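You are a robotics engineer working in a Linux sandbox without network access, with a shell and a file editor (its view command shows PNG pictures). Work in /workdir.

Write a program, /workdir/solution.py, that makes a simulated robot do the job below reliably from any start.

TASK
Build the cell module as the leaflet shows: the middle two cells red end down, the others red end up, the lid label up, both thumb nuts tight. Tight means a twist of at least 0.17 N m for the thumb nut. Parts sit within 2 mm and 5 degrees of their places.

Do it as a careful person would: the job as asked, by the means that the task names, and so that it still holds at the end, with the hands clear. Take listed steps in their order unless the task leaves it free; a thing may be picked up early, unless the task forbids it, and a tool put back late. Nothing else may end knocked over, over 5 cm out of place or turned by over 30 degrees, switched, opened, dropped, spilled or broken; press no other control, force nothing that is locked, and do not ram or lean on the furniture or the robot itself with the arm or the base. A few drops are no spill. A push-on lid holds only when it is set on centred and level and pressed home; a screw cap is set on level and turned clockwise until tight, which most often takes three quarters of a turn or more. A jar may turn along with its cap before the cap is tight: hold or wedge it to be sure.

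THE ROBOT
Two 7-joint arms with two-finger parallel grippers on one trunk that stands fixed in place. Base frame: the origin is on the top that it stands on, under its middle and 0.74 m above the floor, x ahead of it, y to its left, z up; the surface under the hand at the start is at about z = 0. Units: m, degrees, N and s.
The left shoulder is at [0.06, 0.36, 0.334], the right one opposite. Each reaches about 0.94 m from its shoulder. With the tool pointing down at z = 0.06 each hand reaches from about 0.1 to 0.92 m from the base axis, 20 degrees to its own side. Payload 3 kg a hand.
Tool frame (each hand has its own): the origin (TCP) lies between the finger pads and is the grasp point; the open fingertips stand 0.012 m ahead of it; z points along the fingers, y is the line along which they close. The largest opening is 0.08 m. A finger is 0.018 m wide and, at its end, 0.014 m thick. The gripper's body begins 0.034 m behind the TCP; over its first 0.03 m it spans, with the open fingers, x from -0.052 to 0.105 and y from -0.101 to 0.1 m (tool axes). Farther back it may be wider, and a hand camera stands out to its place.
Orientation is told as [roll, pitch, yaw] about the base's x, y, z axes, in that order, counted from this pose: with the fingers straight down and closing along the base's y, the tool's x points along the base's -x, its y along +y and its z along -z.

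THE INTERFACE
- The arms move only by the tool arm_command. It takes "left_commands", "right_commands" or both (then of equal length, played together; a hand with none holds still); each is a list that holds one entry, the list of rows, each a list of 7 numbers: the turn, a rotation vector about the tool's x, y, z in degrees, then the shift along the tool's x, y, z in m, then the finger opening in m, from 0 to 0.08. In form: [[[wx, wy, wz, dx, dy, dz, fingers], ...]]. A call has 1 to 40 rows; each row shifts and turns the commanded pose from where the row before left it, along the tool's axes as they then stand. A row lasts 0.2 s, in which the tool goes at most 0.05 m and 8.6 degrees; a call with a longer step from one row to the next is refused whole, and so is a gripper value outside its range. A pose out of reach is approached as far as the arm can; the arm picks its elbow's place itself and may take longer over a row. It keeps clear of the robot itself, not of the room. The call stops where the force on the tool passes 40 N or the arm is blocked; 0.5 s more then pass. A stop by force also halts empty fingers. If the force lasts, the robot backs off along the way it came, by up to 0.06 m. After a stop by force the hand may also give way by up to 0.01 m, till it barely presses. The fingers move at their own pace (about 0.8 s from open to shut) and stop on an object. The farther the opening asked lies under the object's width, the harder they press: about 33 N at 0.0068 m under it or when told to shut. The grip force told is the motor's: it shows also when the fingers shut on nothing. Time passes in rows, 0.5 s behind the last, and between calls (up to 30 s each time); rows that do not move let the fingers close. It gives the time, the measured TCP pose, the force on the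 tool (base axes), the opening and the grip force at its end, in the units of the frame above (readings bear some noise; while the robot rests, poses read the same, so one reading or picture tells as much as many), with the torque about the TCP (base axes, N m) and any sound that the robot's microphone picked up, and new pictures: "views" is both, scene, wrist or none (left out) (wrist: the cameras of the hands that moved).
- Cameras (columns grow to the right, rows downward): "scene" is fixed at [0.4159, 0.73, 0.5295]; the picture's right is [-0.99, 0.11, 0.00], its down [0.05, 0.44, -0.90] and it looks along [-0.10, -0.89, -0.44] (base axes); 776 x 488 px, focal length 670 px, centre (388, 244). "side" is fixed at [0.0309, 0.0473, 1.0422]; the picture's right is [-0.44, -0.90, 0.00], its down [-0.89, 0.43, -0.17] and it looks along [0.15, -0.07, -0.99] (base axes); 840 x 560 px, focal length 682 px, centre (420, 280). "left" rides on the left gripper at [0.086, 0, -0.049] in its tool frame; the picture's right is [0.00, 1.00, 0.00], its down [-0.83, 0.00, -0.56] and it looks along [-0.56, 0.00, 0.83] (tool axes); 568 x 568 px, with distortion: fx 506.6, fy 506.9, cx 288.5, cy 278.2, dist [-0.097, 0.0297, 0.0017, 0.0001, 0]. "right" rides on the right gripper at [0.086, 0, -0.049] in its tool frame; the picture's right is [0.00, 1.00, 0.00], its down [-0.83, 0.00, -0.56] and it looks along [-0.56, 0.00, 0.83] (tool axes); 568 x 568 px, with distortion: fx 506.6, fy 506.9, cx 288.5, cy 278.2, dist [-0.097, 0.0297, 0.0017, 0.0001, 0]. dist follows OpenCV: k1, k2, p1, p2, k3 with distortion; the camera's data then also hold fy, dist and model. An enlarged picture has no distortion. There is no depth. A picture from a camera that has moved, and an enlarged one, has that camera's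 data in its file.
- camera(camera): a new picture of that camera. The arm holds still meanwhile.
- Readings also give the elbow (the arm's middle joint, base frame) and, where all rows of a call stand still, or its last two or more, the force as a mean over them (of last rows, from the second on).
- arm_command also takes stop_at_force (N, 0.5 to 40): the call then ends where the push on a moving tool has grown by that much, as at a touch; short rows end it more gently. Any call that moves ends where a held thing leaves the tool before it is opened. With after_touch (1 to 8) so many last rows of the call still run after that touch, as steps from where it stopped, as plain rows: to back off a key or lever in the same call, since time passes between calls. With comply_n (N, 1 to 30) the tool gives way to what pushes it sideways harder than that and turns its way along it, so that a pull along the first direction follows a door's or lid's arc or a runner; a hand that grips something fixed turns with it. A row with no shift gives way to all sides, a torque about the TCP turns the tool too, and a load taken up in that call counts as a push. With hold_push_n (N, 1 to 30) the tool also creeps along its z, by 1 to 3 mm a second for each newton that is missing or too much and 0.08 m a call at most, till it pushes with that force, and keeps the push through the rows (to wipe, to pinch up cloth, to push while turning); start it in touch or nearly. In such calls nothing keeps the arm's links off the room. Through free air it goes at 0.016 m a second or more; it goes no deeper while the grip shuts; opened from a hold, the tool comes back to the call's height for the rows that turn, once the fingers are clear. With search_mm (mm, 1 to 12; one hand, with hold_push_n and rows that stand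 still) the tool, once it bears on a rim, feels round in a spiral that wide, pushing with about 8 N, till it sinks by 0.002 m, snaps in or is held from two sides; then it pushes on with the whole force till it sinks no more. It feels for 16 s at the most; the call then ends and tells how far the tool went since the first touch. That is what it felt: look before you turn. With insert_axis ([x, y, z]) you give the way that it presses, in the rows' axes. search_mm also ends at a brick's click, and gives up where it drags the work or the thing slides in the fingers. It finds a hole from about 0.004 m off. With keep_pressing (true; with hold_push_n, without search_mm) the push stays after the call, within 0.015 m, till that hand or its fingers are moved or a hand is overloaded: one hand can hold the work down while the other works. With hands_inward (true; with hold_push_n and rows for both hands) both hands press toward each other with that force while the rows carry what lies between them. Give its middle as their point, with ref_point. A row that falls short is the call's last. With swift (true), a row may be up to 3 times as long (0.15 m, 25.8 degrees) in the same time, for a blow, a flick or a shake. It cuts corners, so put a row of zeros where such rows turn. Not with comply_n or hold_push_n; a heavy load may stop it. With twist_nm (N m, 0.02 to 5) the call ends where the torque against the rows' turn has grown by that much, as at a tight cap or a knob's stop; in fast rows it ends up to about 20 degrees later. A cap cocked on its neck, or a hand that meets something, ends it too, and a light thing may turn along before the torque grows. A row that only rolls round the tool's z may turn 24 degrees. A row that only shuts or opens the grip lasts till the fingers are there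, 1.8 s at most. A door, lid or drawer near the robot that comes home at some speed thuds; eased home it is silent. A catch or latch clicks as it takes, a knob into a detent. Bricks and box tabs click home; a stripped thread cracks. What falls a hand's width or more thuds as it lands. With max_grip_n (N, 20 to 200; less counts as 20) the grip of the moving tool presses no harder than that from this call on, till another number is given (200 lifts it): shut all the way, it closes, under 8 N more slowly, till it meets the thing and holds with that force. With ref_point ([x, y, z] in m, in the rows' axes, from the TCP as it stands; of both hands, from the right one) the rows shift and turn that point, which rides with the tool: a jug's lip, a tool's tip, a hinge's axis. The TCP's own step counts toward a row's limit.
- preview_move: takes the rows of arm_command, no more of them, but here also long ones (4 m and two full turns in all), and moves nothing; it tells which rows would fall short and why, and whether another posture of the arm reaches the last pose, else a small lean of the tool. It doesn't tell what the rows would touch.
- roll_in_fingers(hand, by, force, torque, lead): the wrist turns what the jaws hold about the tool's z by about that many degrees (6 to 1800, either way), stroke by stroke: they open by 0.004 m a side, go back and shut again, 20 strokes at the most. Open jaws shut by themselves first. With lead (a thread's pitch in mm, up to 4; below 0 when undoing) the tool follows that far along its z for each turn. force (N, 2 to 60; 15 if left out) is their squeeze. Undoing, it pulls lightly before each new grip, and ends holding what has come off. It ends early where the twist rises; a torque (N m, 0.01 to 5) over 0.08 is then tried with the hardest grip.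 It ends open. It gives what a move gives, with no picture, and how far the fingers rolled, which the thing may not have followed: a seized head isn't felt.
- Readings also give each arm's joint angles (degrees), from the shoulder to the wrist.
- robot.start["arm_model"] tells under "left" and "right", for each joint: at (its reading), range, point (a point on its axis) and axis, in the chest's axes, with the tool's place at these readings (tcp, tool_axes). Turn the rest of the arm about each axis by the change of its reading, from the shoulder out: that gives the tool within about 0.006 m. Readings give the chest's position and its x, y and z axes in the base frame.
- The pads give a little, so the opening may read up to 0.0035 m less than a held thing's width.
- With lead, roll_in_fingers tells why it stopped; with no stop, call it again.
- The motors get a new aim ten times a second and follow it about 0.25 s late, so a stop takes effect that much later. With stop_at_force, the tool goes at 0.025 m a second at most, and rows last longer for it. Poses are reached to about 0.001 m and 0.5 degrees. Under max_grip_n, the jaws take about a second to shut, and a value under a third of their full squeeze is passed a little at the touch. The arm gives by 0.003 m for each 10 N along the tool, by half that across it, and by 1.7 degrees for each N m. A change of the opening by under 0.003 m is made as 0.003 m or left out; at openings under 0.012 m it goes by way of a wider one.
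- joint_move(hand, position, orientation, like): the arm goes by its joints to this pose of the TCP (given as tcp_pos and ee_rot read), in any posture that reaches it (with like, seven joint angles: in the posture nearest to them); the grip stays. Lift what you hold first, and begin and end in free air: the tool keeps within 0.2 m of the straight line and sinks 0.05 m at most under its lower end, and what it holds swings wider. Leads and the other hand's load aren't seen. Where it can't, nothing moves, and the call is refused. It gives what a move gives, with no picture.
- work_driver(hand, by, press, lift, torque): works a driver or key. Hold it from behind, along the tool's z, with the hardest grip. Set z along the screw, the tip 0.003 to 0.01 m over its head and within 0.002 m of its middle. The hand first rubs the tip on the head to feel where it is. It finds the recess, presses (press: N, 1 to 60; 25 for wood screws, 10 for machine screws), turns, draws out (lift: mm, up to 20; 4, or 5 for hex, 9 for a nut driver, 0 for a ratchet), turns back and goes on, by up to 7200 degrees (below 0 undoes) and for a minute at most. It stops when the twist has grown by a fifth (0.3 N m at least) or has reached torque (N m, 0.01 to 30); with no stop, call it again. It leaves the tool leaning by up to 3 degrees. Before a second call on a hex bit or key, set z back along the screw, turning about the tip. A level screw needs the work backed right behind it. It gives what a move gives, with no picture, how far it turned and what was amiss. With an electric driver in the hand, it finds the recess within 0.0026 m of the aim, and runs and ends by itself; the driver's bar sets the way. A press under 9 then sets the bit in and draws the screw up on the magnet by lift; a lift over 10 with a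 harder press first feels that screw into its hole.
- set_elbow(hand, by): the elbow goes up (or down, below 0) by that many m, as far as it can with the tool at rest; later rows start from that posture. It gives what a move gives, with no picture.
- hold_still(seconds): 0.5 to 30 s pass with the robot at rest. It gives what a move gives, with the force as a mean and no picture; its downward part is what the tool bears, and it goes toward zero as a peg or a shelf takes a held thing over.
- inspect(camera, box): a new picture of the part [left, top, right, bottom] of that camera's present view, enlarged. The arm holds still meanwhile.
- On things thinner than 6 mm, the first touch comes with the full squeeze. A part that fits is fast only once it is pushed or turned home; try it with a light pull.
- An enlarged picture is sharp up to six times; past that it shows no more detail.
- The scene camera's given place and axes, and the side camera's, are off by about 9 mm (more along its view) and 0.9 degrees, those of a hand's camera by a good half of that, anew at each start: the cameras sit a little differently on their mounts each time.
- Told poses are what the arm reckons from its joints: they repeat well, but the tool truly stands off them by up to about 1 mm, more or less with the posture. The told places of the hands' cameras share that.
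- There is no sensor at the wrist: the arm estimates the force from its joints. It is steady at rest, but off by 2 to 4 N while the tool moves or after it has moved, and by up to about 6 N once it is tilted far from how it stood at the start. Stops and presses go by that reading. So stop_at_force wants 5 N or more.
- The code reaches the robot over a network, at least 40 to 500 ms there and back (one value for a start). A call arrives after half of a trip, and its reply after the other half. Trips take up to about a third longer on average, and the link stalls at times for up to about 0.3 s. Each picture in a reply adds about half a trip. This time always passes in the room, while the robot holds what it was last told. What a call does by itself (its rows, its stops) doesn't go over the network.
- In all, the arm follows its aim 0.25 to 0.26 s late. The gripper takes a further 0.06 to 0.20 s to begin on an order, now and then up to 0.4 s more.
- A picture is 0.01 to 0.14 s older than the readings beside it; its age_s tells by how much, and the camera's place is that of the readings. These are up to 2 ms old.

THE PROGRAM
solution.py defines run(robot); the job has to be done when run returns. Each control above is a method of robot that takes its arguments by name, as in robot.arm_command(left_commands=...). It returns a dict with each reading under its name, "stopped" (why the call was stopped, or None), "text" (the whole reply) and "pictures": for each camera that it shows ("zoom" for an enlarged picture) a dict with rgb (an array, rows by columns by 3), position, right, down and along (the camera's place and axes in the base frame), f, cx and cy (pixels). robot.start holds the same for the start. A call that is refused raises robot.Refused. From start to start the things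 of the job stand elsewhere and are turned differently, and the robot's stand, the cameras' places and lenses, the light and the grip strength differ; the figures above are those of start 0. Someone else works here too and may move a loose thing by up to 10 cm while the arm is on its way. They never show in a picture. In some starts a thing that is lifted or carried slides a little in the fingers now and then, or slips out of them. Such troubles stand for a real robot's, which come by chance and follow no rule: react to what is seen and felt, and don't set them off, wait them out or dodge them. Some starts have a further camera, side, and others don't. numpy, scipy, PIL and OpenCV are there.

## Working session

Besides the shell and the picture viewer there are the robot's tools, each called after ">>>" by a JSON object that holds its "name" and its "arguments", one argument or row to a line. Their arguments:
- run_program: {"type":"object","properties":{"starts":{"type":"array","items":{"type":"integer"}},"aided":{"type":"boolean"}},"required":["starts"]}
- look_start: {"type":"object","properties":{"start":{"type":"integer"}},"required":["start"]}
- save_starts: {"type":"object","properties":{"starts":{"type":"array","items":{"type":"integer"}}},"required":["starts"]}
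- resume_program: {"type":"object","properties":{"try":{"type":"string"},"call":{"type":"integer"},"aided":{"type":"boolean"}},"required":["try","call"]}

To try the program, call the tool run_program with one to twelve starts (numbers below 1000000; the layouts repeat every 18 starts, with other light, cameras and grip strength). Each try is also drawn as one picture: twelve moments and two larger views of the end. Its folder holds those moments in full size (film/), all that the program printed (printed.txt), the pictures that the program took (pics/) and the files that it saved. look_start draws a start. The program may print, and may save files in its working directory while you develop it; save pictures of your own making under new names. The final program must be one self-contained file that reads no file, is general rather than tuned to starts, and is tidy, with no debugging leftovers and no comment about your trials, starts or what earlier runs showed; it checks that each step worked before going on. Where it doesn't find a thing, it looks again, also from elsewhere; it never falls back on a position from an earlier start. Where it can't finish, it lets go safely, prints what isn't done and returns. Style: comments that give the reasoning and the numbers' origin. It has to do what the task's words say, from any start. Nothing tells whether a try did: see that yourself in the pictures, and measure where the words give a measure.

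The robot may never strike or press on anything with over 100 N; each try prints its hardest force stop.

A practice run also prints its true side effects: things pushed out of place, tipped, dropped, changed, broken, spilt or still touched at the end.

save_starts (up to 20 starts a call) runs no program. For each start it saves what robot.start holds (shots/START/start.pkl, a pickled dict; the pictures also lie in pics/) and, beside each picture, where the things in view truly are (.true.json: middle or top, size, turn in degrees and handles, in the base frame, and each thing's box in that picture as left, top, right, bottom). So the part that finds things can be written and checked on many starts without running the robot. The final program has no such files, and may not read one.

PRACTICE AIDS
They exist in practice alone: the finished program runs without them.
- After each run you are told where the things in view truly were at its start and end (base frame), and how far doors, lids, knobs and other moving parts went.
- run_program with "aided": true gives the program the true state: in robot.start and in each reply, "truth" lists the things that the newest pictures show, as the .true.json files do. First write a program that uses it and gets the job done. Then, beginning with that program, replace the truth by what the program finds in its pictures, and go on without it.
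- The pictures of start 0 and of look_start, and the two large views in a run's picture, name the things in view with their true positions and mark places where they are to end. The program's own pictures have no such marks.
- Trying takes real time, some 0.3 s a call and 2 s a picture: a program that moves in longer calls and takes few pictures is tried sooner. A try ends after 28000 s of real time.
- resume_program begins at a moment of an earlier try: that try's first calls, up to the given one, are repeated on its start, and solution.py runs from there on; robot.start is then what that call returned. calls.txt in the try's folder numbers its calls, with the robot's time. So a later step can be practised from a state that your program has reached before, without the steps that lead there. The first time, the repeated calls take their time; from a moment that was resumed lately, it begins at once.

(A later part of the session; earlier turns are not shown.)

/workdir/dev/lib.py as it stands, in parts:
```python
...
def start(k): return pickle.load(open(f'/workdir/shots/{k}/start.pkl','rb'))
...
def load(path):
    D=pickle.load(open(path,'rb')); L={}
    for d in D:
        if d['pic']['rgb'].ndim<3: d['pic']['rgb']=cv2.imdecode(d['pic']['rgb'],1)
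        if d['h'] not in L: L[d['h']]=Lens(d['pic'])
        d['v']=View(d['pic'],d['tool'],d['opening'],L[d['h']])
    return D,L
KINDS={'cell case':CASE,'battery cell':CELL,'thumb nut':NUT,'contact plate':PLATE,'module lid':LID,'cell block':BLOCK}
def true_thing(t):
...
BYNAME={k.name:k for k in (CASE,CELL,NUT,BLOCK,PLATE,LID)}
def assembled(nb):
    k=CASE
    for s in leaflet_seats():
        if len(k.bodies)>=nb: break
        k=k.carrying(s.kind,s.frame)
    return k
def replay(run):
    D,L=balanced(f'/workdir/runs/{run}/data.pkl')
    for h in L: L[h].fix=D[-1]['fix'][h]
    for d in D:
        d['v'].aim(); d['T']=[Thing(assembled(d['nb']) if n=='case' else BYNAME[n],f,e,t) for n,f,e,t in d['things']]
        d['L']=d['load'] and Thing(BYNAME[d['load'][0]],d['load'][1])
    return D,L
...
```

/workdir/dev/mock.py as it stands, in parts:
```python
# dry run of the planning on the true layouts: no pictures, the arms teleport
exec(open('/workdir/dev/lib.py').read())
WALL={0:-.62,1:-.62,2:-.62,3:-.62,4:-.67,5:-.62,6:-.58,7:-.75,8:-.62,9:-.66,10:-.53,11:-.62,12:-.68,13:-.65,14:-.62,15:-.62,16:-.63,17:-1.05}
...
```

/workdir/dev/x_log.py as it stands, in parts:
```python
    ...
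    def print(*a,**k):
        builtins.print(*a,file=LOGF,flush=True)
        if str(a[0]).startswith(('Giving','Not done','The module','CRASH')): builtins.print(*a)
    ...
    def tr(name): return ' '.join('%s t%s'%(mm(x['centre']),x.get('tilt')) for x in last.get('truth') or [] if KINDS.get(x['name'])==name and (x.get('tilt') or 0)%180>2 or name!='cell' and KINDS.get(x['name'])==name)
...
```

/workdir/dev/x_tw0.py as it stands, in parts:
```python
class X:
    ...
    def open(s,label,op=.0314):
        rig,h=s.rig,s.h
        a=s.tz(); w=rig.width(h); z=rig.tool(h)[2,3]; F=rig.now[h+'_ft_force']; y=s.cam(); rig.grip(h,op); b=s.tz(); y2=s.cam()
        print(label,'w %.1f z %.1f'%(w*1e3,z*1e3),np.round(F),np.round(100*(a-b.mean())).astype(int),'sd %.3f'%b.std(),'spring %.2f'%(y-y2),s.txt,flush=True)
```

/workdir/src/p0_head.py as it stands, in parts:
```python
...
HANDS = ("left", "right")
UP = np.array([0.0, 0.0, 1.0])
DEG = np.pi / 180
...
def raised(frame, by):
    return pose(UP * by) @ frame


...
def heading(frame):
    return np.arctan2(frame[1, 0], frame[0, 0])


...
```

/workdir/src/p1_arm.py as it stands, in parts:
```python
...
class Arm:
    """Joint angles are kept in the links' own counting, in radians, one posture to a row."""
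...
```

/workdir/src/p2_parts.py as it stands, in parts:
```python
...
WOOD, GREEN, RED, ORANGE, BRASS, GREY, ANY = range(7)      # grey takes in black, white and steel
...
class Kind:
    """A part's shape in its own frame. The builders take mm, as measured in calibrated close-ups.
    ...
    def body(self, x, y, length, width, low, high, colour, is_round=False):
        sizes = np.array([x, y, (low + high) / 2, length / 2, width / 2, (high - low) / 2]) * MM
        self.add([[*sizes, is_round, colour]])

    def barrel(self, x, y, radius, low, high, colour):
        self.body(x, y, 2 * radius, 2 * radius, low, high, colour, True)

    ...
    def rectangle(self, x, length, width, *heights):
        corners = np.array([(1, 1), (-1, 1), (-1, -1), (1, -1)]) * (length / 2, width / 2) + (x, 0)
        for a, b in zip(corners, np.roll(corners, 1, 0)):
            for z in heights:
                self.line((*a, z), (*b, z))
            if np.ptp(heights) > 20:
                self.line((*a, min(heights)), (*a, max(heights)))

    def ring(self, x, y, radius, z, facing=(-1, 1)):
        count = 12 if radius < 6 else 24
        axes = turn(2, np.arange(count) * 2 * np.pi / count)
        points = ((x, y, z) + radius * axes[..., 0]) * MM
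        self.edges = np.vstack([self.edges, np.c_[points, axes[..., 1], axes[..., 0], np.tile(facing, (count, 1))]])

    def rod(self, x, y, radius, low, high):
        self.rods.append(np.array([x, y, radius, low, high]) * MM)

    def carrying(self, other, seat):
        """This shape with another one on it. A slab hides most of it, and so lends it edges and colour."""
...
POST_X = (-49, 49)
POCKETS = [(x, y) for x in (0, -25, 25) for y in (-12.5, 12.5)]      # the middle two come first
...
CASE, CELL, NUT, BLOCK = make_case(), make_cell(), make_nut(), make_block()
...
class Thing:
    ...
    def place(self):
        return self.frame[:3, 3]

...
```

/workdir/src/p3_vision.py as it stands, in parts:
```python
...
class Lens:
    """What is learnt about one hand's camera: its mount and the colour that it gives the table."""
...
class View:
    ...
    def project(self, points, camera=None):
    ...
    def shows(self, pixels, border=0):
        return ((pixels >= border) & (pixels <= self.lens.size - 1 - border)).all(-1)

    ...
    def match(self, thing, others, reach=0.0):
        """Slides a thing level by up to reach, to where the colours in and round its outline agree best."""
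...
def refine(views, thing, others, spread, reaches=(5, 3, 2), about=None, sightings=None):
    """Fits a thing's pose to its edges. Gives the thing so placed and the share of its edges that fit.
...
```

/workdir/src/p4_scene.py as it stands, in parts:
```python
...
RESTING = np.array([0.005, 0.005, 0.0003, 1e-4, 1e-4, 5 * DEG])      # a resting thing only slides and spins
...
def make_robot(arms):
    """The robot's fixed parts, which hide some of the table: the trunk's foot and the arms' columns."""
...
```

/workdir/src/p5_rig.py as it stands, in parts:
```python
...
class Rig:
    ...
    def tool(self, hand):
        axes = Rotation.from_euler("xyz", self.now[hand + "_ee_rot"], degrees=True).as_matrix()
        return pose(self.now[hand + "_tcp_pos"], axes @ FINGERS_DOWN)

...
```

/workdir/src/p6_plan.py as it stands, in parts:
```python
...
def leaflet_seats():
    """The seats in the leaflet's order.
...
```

View /workdir/v/m.png

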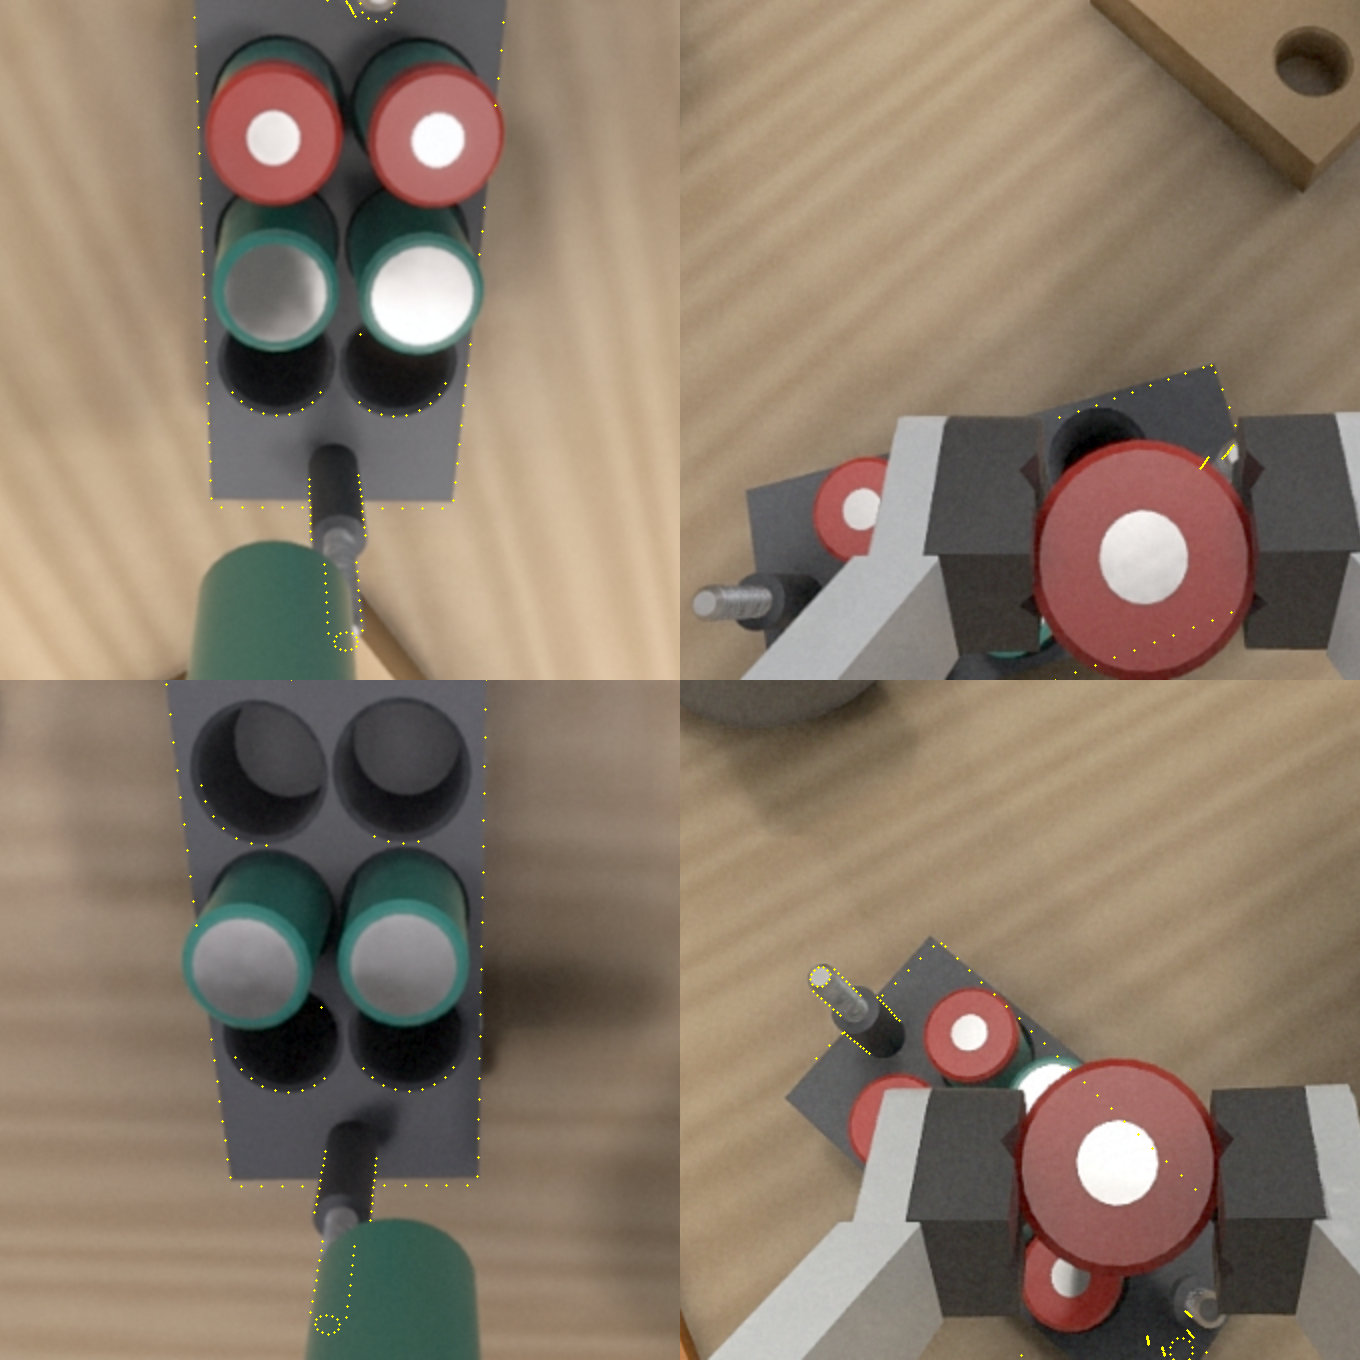

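```bash
cd /workdir; cat > dev/t_case.py <<'EOF'
exec(open('/workdir/dev/lib.py').read())
import os
if not os.path.exists('/tmp/cases.pkl'):
    B=[]
    for p in sorted(glob.glob('/workdir/runs/016_*')+glob.glob('/workdir/runs/028_*')):
        run=os.path.basename(p); D,L=replay(run)
        for i,d in enumerate(D):
            c=[t for t in d['T'] if t.kind.name=='case']; tr=[t for t in d['truth'] or [] if t['name']=='cell case']
            if i<18 or not c or not tr or tr[0]['tilt']>1: continue
            v=d['v']; c=c[0]
            if np.linalg.norm(c.place-v.eye)>.36 or not v.shows(v.project(c.place+UP*.05),-60): continue
            if np.linalg.norm(c.place[:2]-tr[0]['centre'][:2])>.012: continue
            near=np.linalg.norm((v.tool[:3,3]-c.place)[:2])<.09
            if d['L'] and not near: continue
            n=len([1 for k in range(11) if len(assembled(0).bodies)]) 
            nxt=D[min(i+1,len(D)-1)]
            held=d['L'] and (nxt['L'] or d['L'])
            B.append(dict(run=run,i=i,pic=d['pic'],tool=d['tool'],opening=d['opening'],fix=v.lens.fix,wood=v.lens.wood,things=d['things'],nb=d['nb'],load=held and (held.kind.name,held.frame),truth=tr[0],filled=d['filled']))
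    pickle.dump(B,open('/tmp/cases.pkl','wb'))
B=pickle.load(open('/tmp/cases.pkl','rb'))
ROB=make_robot({h:Arm(h,start(0)) for h in HANDS})
def prep(b,base=None,carry=None):
    L=Lens(b['pic']); L.fix,L.wood=b['fix'],b['wood']; v=View(b['pic'],b['tool'],b['opening'],L)
    k=base or CASE; ref=CASE
    for s in leaflet_seats():
        if len(ref.bodies)>=b['nb']: break
        ref=ref.carrying(s.kind,s.frame); k=(carry or Kind.carrying)(k,s.kind,s.frame)
    T=[Thing(k if n=='case' else BYNAME[n],f,e,t) for n,f,e,t in b['things']]
    c=[t for t in T if t.kind.name=='case'][0]
    held=[Thing(BYNAME[b['load'][0]],v.tool@b['load'][1])] if b['load'] else []
    return v,c,[ROB]+held+[t for t in T if t is not c]
def error(b,f):
    t=b['truth']; dy=(heading(f)/DEG-t['yaw']+90)%180-90; e=(f[:2,3]-t['centre'][:2])*1e3
    return np.hypot(*e)+max(0,abs(dy)-.5)*DEG*30
def report(name,E):
    E=np.array(E); st=np.array([min(b['nb'],99) for b in B]); ld=np.array([bool(b['load']) for b in B]); cells=np.array([b['filled']<6 for b in B])
    f=lambda m:'n%d mean %.2f >1.6:%d >2.2:%d max %.1f'%(m.sum(),E[m].mean(),(E[m]>1.6).sum(),(E[m]>2.2).sum(),E[m].max())
    print('%-10s'%name,'cell-deliver',f(ld&cells),'| other deliver',f(ld&~cells),'| empty',f(~ld),flush=True)
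EOF
cat > /tmp/t1.py <<'EOF'
exec(open('/workdir/dev/t_case.py').read())
def plain(v,c,o): return refine([v],c,o,RESTING,(10,6,4,3,2))[0].frame
def mk(rings):
    kind = Kind("case", GREY, 10.8); kind.body(0, 0, 116, 54, 0, 43.5, GREY); kind.rectangle(0, 116, 54, 0, 43.5)
    for x, y in POCKETS:
        for r in rings: kind.ring(x,y,*r)
    for x in POST_X:
        kind.barrel(x, 0, 5.4, 43.5, 73.5, GREY); kind.barrel(x, 0, 3, 73.5, 102.5, GREY); kind.rod(x, 0, 5.4, 46, 72); kind.rod(x, 0, 3, 79, 100); kind.ring(x, 0, 2, 102.5)
    return kind
def carry(k,o,s):
    b=Kind.carrying(k,o,s)
    if o is CELL:
        x,y=s[:2,3]*1e3
        b.ring(x,y,4 if s[2,2]>0 else 8.5,73.5)
    return b
report('prior',[error(b,prep(b)[1].frame) for b in B])
V={'now':(None,None),'tops':(None,carry),'near':(mk([(11.55,43.5,(.3,1))]),None),'near+tops':(mk([(11.55,43.5,(.3,1))]),carry),'none+tops':(mk([]),carry),'outer+tops':(mk([(11.55,43.5)]),carry)}
for n in sys.argv[1:]: report(n,[error(b,plain(*prep(b,*V[n]))) for b in B])
EOF
export OMP_NUM_THREADS=1 OPENBLAS_NUM_THREADS=1; python3 /tmp/t1.py now; python3 /tmp/t1.py tops near near+tops > /tmp/a.txt & python3 /tmp/t1.py none+tops outer+tops > /tmp/b.txt; wait; tail -n +2 -q /tmp/a.txt /tmp/b.txt
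```

```text
prior      cell-deliver n181 mean 1.10 >1.6:22 >2.2:18 max 8.6 | other deliver n88 mean 0.66 >1.6:2 >2.2:0 max 1.8 | empty n524 mean 0.96 >1.6:44 >2.2:24 max 16.8
now        cell-deliver n181 mean 1.08 >1.6:23 >2.2:19 max 7.1 | other deliver n88 mean 0.75 >1.6:4 >2.2:0 max 2.0 | empty n524 mean 0.90 >1.6:39 >2.2:16 max 15.3
tops       cell-deliver n181 mean 1.02 >1.6:17 >2.2:15 max 7.1 | other deliver n88 mean 0.75 >1.6:4 >2.2:0 max 2.0 | empty n524 mean 0.91 >1.6:38 >2.2:16 max 15.3
near       cell-deliver n181 mean 0.98 >1.6:13 >2.2:11 max 7.1 | other deliver n88 mean 0.75 >1.6:4 >2.2:0 max 2.0 | empty n524 mean 0.90 >1.6:38 >2.2:15 max 15.3
near+tops  cell-deliver n181 mean 0.99 >1.6:15 >2.2:11 max 7.1 | other deliver n88 mean 0.75 >1.6:4 >2.2:0 max 2.0 | empty n524 mean 0.91 >1.6:38 >2.2:16 max 15.3
none+tops  cell-deliver n181 mean 0.99 >1.6:15 >2.2:11 max 7.1 | other deliver n88 mean 0.76 >1.6:3 >2.2:0 max 2.0 | empty n524 mean 0.92 >1.6:39 >2.2:16 max 16.5
outer+tops cell-deliver n181 mean 0.89 >1.6:14 >2.2:7 max 6.5 | other deliver n88 mean 0.75 >1.6:3 >2.2:0 max 2.0 | empty n524 mean 0.90 >1.6:33 >2.2:15 max 15.2
```

```bash
cd /workdir; cat > /tmp/t2.py <<'EOF'
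exec(open('/tmp/t1.py').read().split("report('prior'")[0])
V={'now':(None,None),'outer':(mk([(11.55,43.5)]),None),'outer+tops':(mk([(11.55,43.5)]),carry),'near':(mk([(11.55,43.5,(.3,1))]),None)}
R={n:[error(b,plain(*prep(b,*V[n]))) for b in B] for n in V}
P=[error(b,prep(b)[1].frame) for b in B]
for n in V: report(n,R[n])
last=None
for k,b in enumerate(B):
    if max(R[n][k] for n in ('outer','outer+tops','near'))>(1.7 if b['load'] else 2.2):
        v,c,o=prep(b); m=v.match(c,o)
        print(b['run'],'#%d'%b['i'],b['load'] and b['load'][0],'f%d'%b['filled'],'seen %.2f'%m.seen,'prior %.1f'%P[k],' '.join('%.1f'%R[n][k] for n in V))
EOF
python3 /tmp/t2.py
```

```text
now        cell-deliver n181 mean 1.08 >1.6:23 >2.2:19 max 7.1 | other deliver n88 mean 0.75 >1.6:4 >2.2:0 max 2.0 | empty n524 mean 0.90 >1.6:39 >2.2:16 max 15.3
outer      cell-deliver n181 mean 0.90 >1.6:13 >2.2:7 max 6.5 | other deliver n88 mean 0.75 >1.6:3 >2.2:0 max 2.0 | empty n524 mean 0.89 >1.6:33 >2.2:15 max 15.2
outer+tops cell-deliver n181 mean 0.89 >1.6:14 >2.2:7 max 6.5 | other deliver n88 mean 0.75 >1.6:3 >2.2:0 max 2.0 | empty n524 mean 0.90 >1.6:33 >2.2:15 max 15.2
near       cell-deliver n181 mean 0.98 >1.6:13 >2.2:11 max 7.1 | other deliver n88 mean 0.75 >1.6:4 >2.2:0 max 2.0 | empty n524 mean 0.90 >1.6:38 >2.2:15 max 15.3
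016_start18 #19 None f0 seen 0.91 prior 12.9 11.8 12.0 12.0 11.7
016_start19 #61 None f9 seen 0.91 prior 16.8 15.2 15.2 15.2 15.2
016_start20 #54 None f10 seen 0.70 prior 8.6 10.0 10.3 10.3 10.0
016_start33 #48 None f9 seen 0.71 prior 14.8 15.3 15.1 15.1 15.3
028_start36 #56 nut f9 seen 0.63 prior 1.7 2.0 2.0 2.0 2.0
028_start37 #31 cell f4 seen 0.08 prior 1.0 5.4 1.8 1.8 5.4
028_start37 #32 cell f4 seen 0.08 prior 5.4 6.6 1.6 1.6 6.6
028_start37 #33 cell f4 seen 0.09 prior 6.6 6.6 1.4 1.4 6.6
028_start37 #34 cell f4 seen 0.07 prior 6.6 5.1 0.7 0.7 5.1
028_start37 #35 cell f4 seen 0.08 prior 5.1 7.1 0.8 0.8 7.1
028_start38 #19 None f0 seen 0.99 prior 7.3 4.4 4.5 4.5 4.5
028_start38 #71 None f8 seen 0.65 prior 2.3 2.7 2.7 2.7 2.7
028_start38 #75 None f9 seen 0.67 prior 0.7 2.8 2.8 2.8 2.8
028_start38 #81 None f9 seen 0.32 prior 0.1 2.4 2.4 2.4 2.4
028_start40 #52 nut f9 seen 0.54 prior 0.2 1.8 1.8 1.8 1.8
028_start40 #55 None f10 seen 0.52 prior 0.6 2.2 2.2 2.2 2.2
028_start41 #68 None f10 seen 0.48 prior 3.7 3.4 0.7 0.7 3.4
028_start41 #69 None f10 seen 0.49 prior 6.3 4.5 4.8 4.8 4.5
028_start43 #59 None f10 seen 0.57 prior 3.1 3.4 2.7 2.7 3.4
028_start44 #26 cell f2 seen 0.77 prior 2.4 3.2 1.0 1.9 1.5
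028_start44 #30 cell f2 seen 0.77 prior 2.7 3.2 0.9 1.8 1.4
028_start44 #55 nut f8 seen 0.68 prior 0.2 2.0 2.0 2.0 2.0
028_start48 #36 None f5 seen 0.66 prior 8.6 2.7 5.4 6.7 1.5
028_start48 #38 cell f5 seen 0.26 prior 8.6 5.8 5.7 5.7 5.8
028_start48 #39 cell f5 seen 0.25 prior 5.8 5.9 5.9 5.9 5.9
028_start48 #40 cell f5 seen 0.25 prior 5.9 6.1 6.1 6.1 6.1
028_start48 #41 cell f5 seen 0.23 prior 6.1 6.5 6.5 6.5 6.5
028_start48 #42 cell f5 seen 0.23 prior 6.5 5.9 5.9 5.9 5.9
028_start48 #43 cell f5 seen 0.25 prior 5.9 6.4 6.4 6.4 6.4
028_start48 #44 cell f5 seen 0.45 prior 6.4 0.3 1.7 0.3 0.3
028_start48 #59 None f9 seen 0.56 prior 11.0 12.9 11.6 11.6 12.9
028_start51 #45 cell f5 seen 0.00 prior 0.7 0.7 3.0 3.0 0.7
028_start53 #53 None f10 seen 0.58 prior 5.3 5.6 2.7 2.7 5.6
028_start53 #54 None f10 seen 0.55 prior 9.2 8.8 8.3 8.3 8.8
```

```bash
cd /workdir; cat > /tmp/t3.py <<'EOF'
exec(open('/tmp/t1.py').read().split("report('prior'")[0])
K=mk([(11.55,43.5)])
T=np.array([.0004,.0004,.0003,1e-4,1e-4,.1*DEG])
for k,b in enumerate(B):
    if not b['load']: continue
    v,c,o=prep(b,K); m=v.match(c,o)
    if m.seen<.42:
        a,sa=refine([v],c,o,RESTING,(10,6,4,3,2)); t,st=refine([v],c,o,T,(4,3,2))
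        print(b['run'][:3]+b['run'][9:],'#%d'%b['i'],b['load'][0],'seen %.2f'%m.seen,'prior %.1f'%error(b,c.frame),'free %.1f (%.2f)'%(error(b,a.frame),sa),'tight %.1f (%.2f)'%(error(b,t.frame),st))
EOF
python3 /tmp/t3.py | awk '{printf "%s%s", $0, (NR%2?" | ":"\n")}'
```

```text
01619 #29 cell seen 0.15 prior 0.7 free 0.8 (0.81) tight 0.9 (0.69) | 01619 #30 cell seen 0.17 prior 0.8 free 0.8 (0.75) tight 0.7 (0.63)
01619 #31 cell seen 0.14 prior 0.7 free 1.4 (0.74) tight 0.7 (0.66) | 01619 #32 cell seen 0.17 prior 0.7 free 1.2 (0.71) tight 0.8 (0.65)
01619 #33 cell seen 0.17 prior 0.8 free 0.9 (0.71) tight 0.8 (0.65) | 01619 #34 cell seen 0.17 prior 0.9 free 1.0 (0.75) tight 0.7 (0.60)
01619 #35 cell seen 0.38 prior 0.7 free 1.0 (0.68) tight 0.9 (0.59) | 01619 #46 cell seen 0.00 prior 0.4 free 0.4 (0.81) tight 0.2 (0.72)
01621 #38 plate seen 0.33 prior 0.7 free 0.9 (0.47) tight 0.8 (0.58) | 01621 #41 lid seen 0.31 prior 0.8 free 1.1 (0.53) tight 1.1 (0.52)
01624 #65 lid seen 0.41 prior 0.7 free 0.8 (0.68) tight 0.7 (0.70) | 01625 #40 plate seen 0.39 prior 0.3 free 0.8 (0.61) tight 0.7 (0.61)
01625 #45 lid seen 0.36 prior 0.8 free 0.7 (0.58) tight 0.9 (0.57) | 01626 #37 plate seen 0.00 prior 0.7 free 0.7 (0.00) tight 0.7 (0.00)
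01626 #40 lid seen 0.39 prior 0.6 free 0.9 (0.47) tight 0.6 (0.48) | 01627 #37 plate seen 0.18 prior 1.3 free 0.4 (0.85) tight 0.6 (0.88)
01629 #42 lid seen 0.39 prior 0.3 free 0.9 (0.51) tight 0.6 (0.52) | 01633 #36 cell seen 0.00 prior 0.4 free 0.4 (0.00) tight 0.4 (0.00)
01635 #36 plate seen 0.25 prior 0.1 free 0.3 (0.82) tight 0.3 (0.86) | 01635 #39 lid seen 0.40 prior 0.2 free 0.7 (0.66) tight 0.6 (0.65)
02836 #43 plate seen 0.39 prior 0.5 free 0.1 (0.75) tight 0.1 (0.72) | 02836 #46 lid seen 0.35 prior 0.5 free 0.3 (0.47) tight 0.2 (0.53)
02837 #31 cell seen 0.08 prior 1.0 free 1.8 (0.85) tight 0.6 (0.44) | 02837 #32 cell seen 0.08 prior 5.4 free 1.6 (0.74) tight 5.2 (0.24)
02837 #33 cell seen 0.09 prior 6.6 free 1.4 (0.82) tight 6.6 (0.44) | 02837 #34 cell seen 0.07 prior 6.6 free 0.7 (0.71) tight 6.5 (0.35)
02837 #35 cell seen 0.08 prior 5.1 free 0.8 (0.63) tight 5.1 (0.28) | 02837 #36 cell seen 0.08 prior 7.1 free 0.3 (0.65) tight 7.0 (0.26)
02837 #37 cell seen 0.36 prior 0.3 free 0.8 (0.81) tight 0.6 (0.77) | 02837 #38 cell seen 0.37 prior 0.8 free 1.0 (0.73) tight 0.9 (0.75)
02837 #39 cell seen 0.37 prior 1.0 free 0.9 (0.77) tight 0.9 (0.74) | 02837 #40 cell seen 0.36 prior 1.0 free 0.8 (0.77) tight 0.8 (0.69)
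02837 #41 cell seen 0.37 prior 0.2 free 0.2 (0.69) tight 0.1 (0.76) | 02837 #42 cell seen 0.39 prior 0.2 free 0.3 (0.70) tight 0.3 (0.69)
02837 #55 lid seen 0.39 prior 1.2 free 0.9 (0.61) tight 0.8 (0.66) | 02838 #39 plate seen 0.37 prior 0.4 free 0.5 (0.69) tight 0.5 (0.64)
02838 #42 lid seen 0.31 prior 0.8 free 0.7 (0.42) tight 0.5 (0.40) | 02839 #37 plate seen 0.33 prior 0.5 free 0.6 (0.80) tight 0.6 (0.75)
02839 #40 lid seen 0.31 prior 0.4 free 0.6 (0.56) tight 0.6 (0.53) | 02840 #37 plate seen 0.39 prior 0.9 free 0.3 (0.53) tight 0.4 (0.52)
02840 #42 lid seen 0.31 prior 0.7 free 0.5 (0.61) tight 0.8 (0.62) | 02841 #49 lid seen 0.39 prior 0.3 free 0.4 (0.51) tight 0.3 (0.55)
02842 #40 plate seen 0.39 prior 0.4 free 0.8 (0.65) tight 0.8 (0.68) | 02842 #43 lid seen 0.34 prior 1.2 free 1.0 (0.47) tight 1.0 (0.45)
02843 #39 plate seen 0.39 prior 0.6 free 0.6 (0.41) tight 0.6 (0.53) | 02843 #44 lid seen 0.34 prior 0.2 free 0.7 (0.46) tight 0.7 (0.47)
02844 #52 lid seen 0.39 prior 0.5 free 0.3 (0.56) tight 0.4 (0.52) | 02848 #38 cell seen 0.26 prior 8.6 free 5.7 (0.50) tight 7.9 (0.57)
02848 #39 cell seen 0.25 prior 5.8 free 5.9 (0.62) tight 5.8 (0.56) | 02848 #40 cell seen 0.25 prior 5.9 free 6.1 (0.61) tight 6.1 (0.55)
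02848 #41 cell seen 0.23 prior 6.1 free 6.5 (0.62) tight 6.3 (0.61) | 02848 #42 cell seen 0.23 prior 6.5 free 5.9 (0.46) tight 6.1 (0.51)
02848 #43 cell seen 0.25 prior 5.9 free 6.4 (0.61) tight 6.3 (0.60) | 02848 #50 lid seen 0.39 prior 0.5 free 0.9 (0.61) tight 0.6 (0.61)
02851 #40 cell seen 0.00 prior 0.7 free 1.5 (0.20) tight 0.8 (0.10) | 02851 #41 cell seen 0.00 prior 0.7 free 1.3 (0.20) tight 0.8 (0.10)
02851 #42 cell seen 0.00 prior 0.7 free 0.7 (0.00) tight 0.7 (0.00) | 02851 #43 cell seen 0.09 prior 0.7 free 0.5 (0.83) tight 0.6 (0.75)
02851 #44 cell seen 0.00 prior 0.7 free 0.7 (0.00) tight 0.7 (0.00) | 02851 #45 cell seen 0.00 prior 0.7 free 3.0 (0.20) tight 0.7 (0.00)
02851 #46 cell seen 0.00 prior 0.7 free 1.1 (0.10) tight 0.8 (0.10) | 02851 #53 plate seen 0.42 prior 1.2 free 0.4 (0.58) tight 0.5 (0.59)
02851 #58 lid seen 0.31 prior 0.4 free 0.7 (0.36) tight 0.6 (0.40) | 02853 #35 plate seen 0.00 prior 0.6 free 0.6 (0.00) tight 0.6 (0.00)
02853 #38 lid seen 0.15 prior 0.8 free 0.5 (0.74) tight 0.5 (0.64) | 
```

```bash
cd /workdir; grep -n "entry" src/*.py; f(){ awk -v a=$2 -v b=$3 -F'[][|]' '/^\[/{t=$2} t>=a && t<=b' runs/028_start$1/log.txt | grep -v "stopped in row" | cut -c1-170; }; f 41 555 610; f 41 740 835; echo; f 48 120 200; f 48 370 435
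```

```text
src/p6_plan.py:12:    entry: float
[558|73] DROP nut tool (313.9,-61.5,13.3) from (313.7,-61.8,0.0) now (290.0,12.0,7.0) t0 (403.0,21.0,7.0) t0
[563|73] PICK nutU (402.5,21.8,-0.1) right yaw 45 lean 0 q[45, 12, 3, -135, -1, 147, 49] hold (0.0,-0.0,13.4) #52
[582|73]   held w 0.0242 33.4
[591|75]   load (-0.0,0.1,12.7) tilt -0.0 sup 0.34  err(0.4,0.3,-0.1) tilt 0 #53
[591|75]   case (204.4,4.1) -18.0  err(-0.6,-0.9,-0.1) tilt 0 dyaw -0.0
[595|75]   lower True dz 0.9 [0.7, -0.5, 1.8]
[608|76]   case (204.2,4.9) -17.3  err(0.2,-0.1,0.4) tilt 0 dyaw -0.3
[608|76]   sits nut 1 True [65  6  1 11  1  1] #54
[608|76] TIGHTEN nut 1 case -17.3
      winding right yaw -105 lean 0 q[80, -4, -4, -158, -1, 154, -134] sweep 270
[741|78]   wind p0.33 g33 slide 2.0 sum 2410 case (-20.0, [0.205, 0.004]) rel [(100.0, 83.0)]
[743|78]   spin 1.1
[744|78]   tight grip 33 sum 2410 case (-20.0, [0.205, 0.004]) rel [(100.0, 83.0)]
[748|79]   case (204.2,4.3) -19.8  err(-0.8,0.3,0.9) tilt 0 dyaw 0.2
[748|79]   sits nut 1 True [58  9  6  7  3  0] #58
[753|86] DRAG case (260.0,-80.0) -20 -> -20
[753|86] PICK case (204.2,4.3,0.7) right yaw 160 lean 0 q[68, -16, 1, -156, 0, 140, -47] hold (0.0,0.0,87.0) #60
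[774|87]   held w 0.0538 33.0
[783|87] PICK nutU (289.2,12.5,0.0) right yaw -120 lean 0 q[64, 3, -6, -150, 1, 152, -137] hold (0.0,0.0,13.4) #62
[798|88]   held w 0.0237 33.0
[803|89]   load (0.0,0.0,13.4) tilt 0.0 sup 0.37  err(0.6,1.2,1.2) tilt 0 #63
nut 2: the case is not where it was; trying again
[809|90]   load (0.0,0.0,13.4) tilt 0.0 sup 0.37  err(0.6,0.9,1.0) tilt 0 #64
[814|92]   load (-0.0,-0.0,13.6) tilt -0.0 sup 0.34  err(0.7,0.4,0.5) tilt 0 #65
[814|93]   case (259.7,-78.6) -19.9  err(-0.4,-0.6,1.3) tilt 0 dyaw -0.9
[819|93]   lower True dz -0.0 [0.2, 0.1, 2.0]
[831|94]   case (259.2,-79.5) -18.8  err(-0.8,0.4,1.6) tilt 0 dyaw 0.2
[831|94]   sits nut 2 True [61  6  6  9  2  1] #66
[831|94] TIGHTEN nut 2 case -18.8
      winding left yaw 15 lean 0 q[-61, 13, -1, -134, 0, 147, -32] sweep 270

[126|43] survey ['right', 'left'] block(268,173) case(100,119) cellD(245,122) cellD(291,223) cellU(119,260) cellU(243,172) cellU(293,174) cellU(400,112) lid(326,-216) nut
[126|45] DRAG case (120.0,120.0) 11 -> 11
[126|45] PICK case (100.0,118.7,-0.6) right yaw 41 lean 0 q[-1, 29, 92, -140, -40, 131, 124] hold (-42.4,-24.5,75.0) #18
[173|46]   held w 0.0104 42.7
[179|47] PICK cellD (245.0,122.0,41.0) right yaw 45 lean 0 q[61, 7, 8, -134, -1, 140, 70] hold (0.0,0.0,28.0) #20
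[194|48]   held w 0.0205 42.8
[200|49]   load (-0.2,0.1,27.8) tilt -0.2 sup 0.70  err(-0.6,0.2,0.4) tilt 180 #21
[200|49]   case (120.1,119.6) 10.8  err(0.1,-0.4,0.3) tilt 0 dyaw -0.2
[376|84]   case (119.9,119.8) 10.7  err(-0.1,-0.2,0.1) tilt 0 dyaw -0.3
[376|84]   sits cell 5 True [56 12 18 14 10  6] #34
[376|126] DRAG case (220.0,-30.0) 11 -> 11
[376|126] PICK case (119.9,119.8,-0.1) right yaw -169 lean -0 q[-2, 43, 92, -138, -53, 122, -20] hold (49.0,0.0,75.0) #35
[421|127]   held w 0.0103 42.7
[433|133] PICK cellU (118.4,260.4,35.0) left yaw -60 lean 60 q[-56, -16, -4, -166, -1, 90, 46] hold (-24.2,-0.0,21.0) #37
```

```bash
cd /workdir; cat > /tmp/t4.py <<'EOF'
exec(open('/tmp/t1.py').read().split("report('prior'")[0])
K=mk([(11.55,43.5)])
ld=np.array([bool(b['load']) for b in B]); f=np.array([b['filled'] for b in B])
for name,reset,sz in [('as is',0,.0003),('reset',1,.0003),('pinned',1,1e-5)]:
    E=[];Z=[];S=[]
    for b in B:
        v,c,o=prep(b,K); sp=RESTING.copy(); sp[2]=sz
        if reset: c.frame=raised(c.frame,-c.place[2])
        t,s=refine([v],c,o,sp,(10,6,4,3,2)); E.append(error(b,t.frame)); Z.append(t.place[2]*1e3); S.append(s)
    report(name,E); Z=np.array(Z); S=np.array(S)
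    print('    z',[('%.1f/%.1f'%(Z[m].mean(),Z[m].std())) for m in (ld&(f<6),ld&(f==6),ld&(f==7),ld&(f>7),~ld&(f>7))],'support',[round(S[m].mean(),2) for m in (ld&(f<6),ld&(f==6),ld&(f==7),ld&(f>7))], 'low',(S[ld&(f>7)]<.35).sum())
EOF
python3 /tmp/t4.py
```

```text
as is      cell-deliver n181 mean 0.90 >1.6:13 >2.2:7 max 6.5 | other deliver n88 mean 0.75 >1.6:3 >2.2:0 max 2.0 | empty n524 mean 0.89 >1.6:33 >2.2:15 max 15.2
    z ['-0.0/0.3', '-0.1/0.3', '0.0/0.5', '-0.1/0.5', '-0.3/0.7'] support [np.float64(0.54), np.float64(0.59), np.float64(0.53), np.float64(0.47)] low 6
reset      cell-deliver n181 mean 0.89 >1.6:11 >2.2:6 max 6.5 | other deliver n88 mean 0.70 >1.6:2 >2.2:0 max 2.0 | empty n524 mean 0.87 >1.6:32 >2.2:12 max 16.3
    z ['0.1/0.2', '0.0/0.1', '0.1/0.1', '-0.1/0.3', '-0.1/0.3'] support [np.float64(0.54), np.float64(0.6), np.float64(0.55), np.float64(0.47)] low 5
pinned     cell-deliver n181 mean 0.91 >1.6:12 >2.2:6 max 6.5 | other deliver n88 mean 0.71 >1.6:1 >2.2:0 max 2.0 | empty n524 mean 0.90 >1.6:30 >2.2:12 max 15.2
    z ['0.0/0.0', '0.0/0.0', '0.0/0.0', '0.0/0.0', '-0.0/0.0'] support [np.float64(0.54), np.float64(0.58), np.float64(0.54), np.float64(0.45)] low 5
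```

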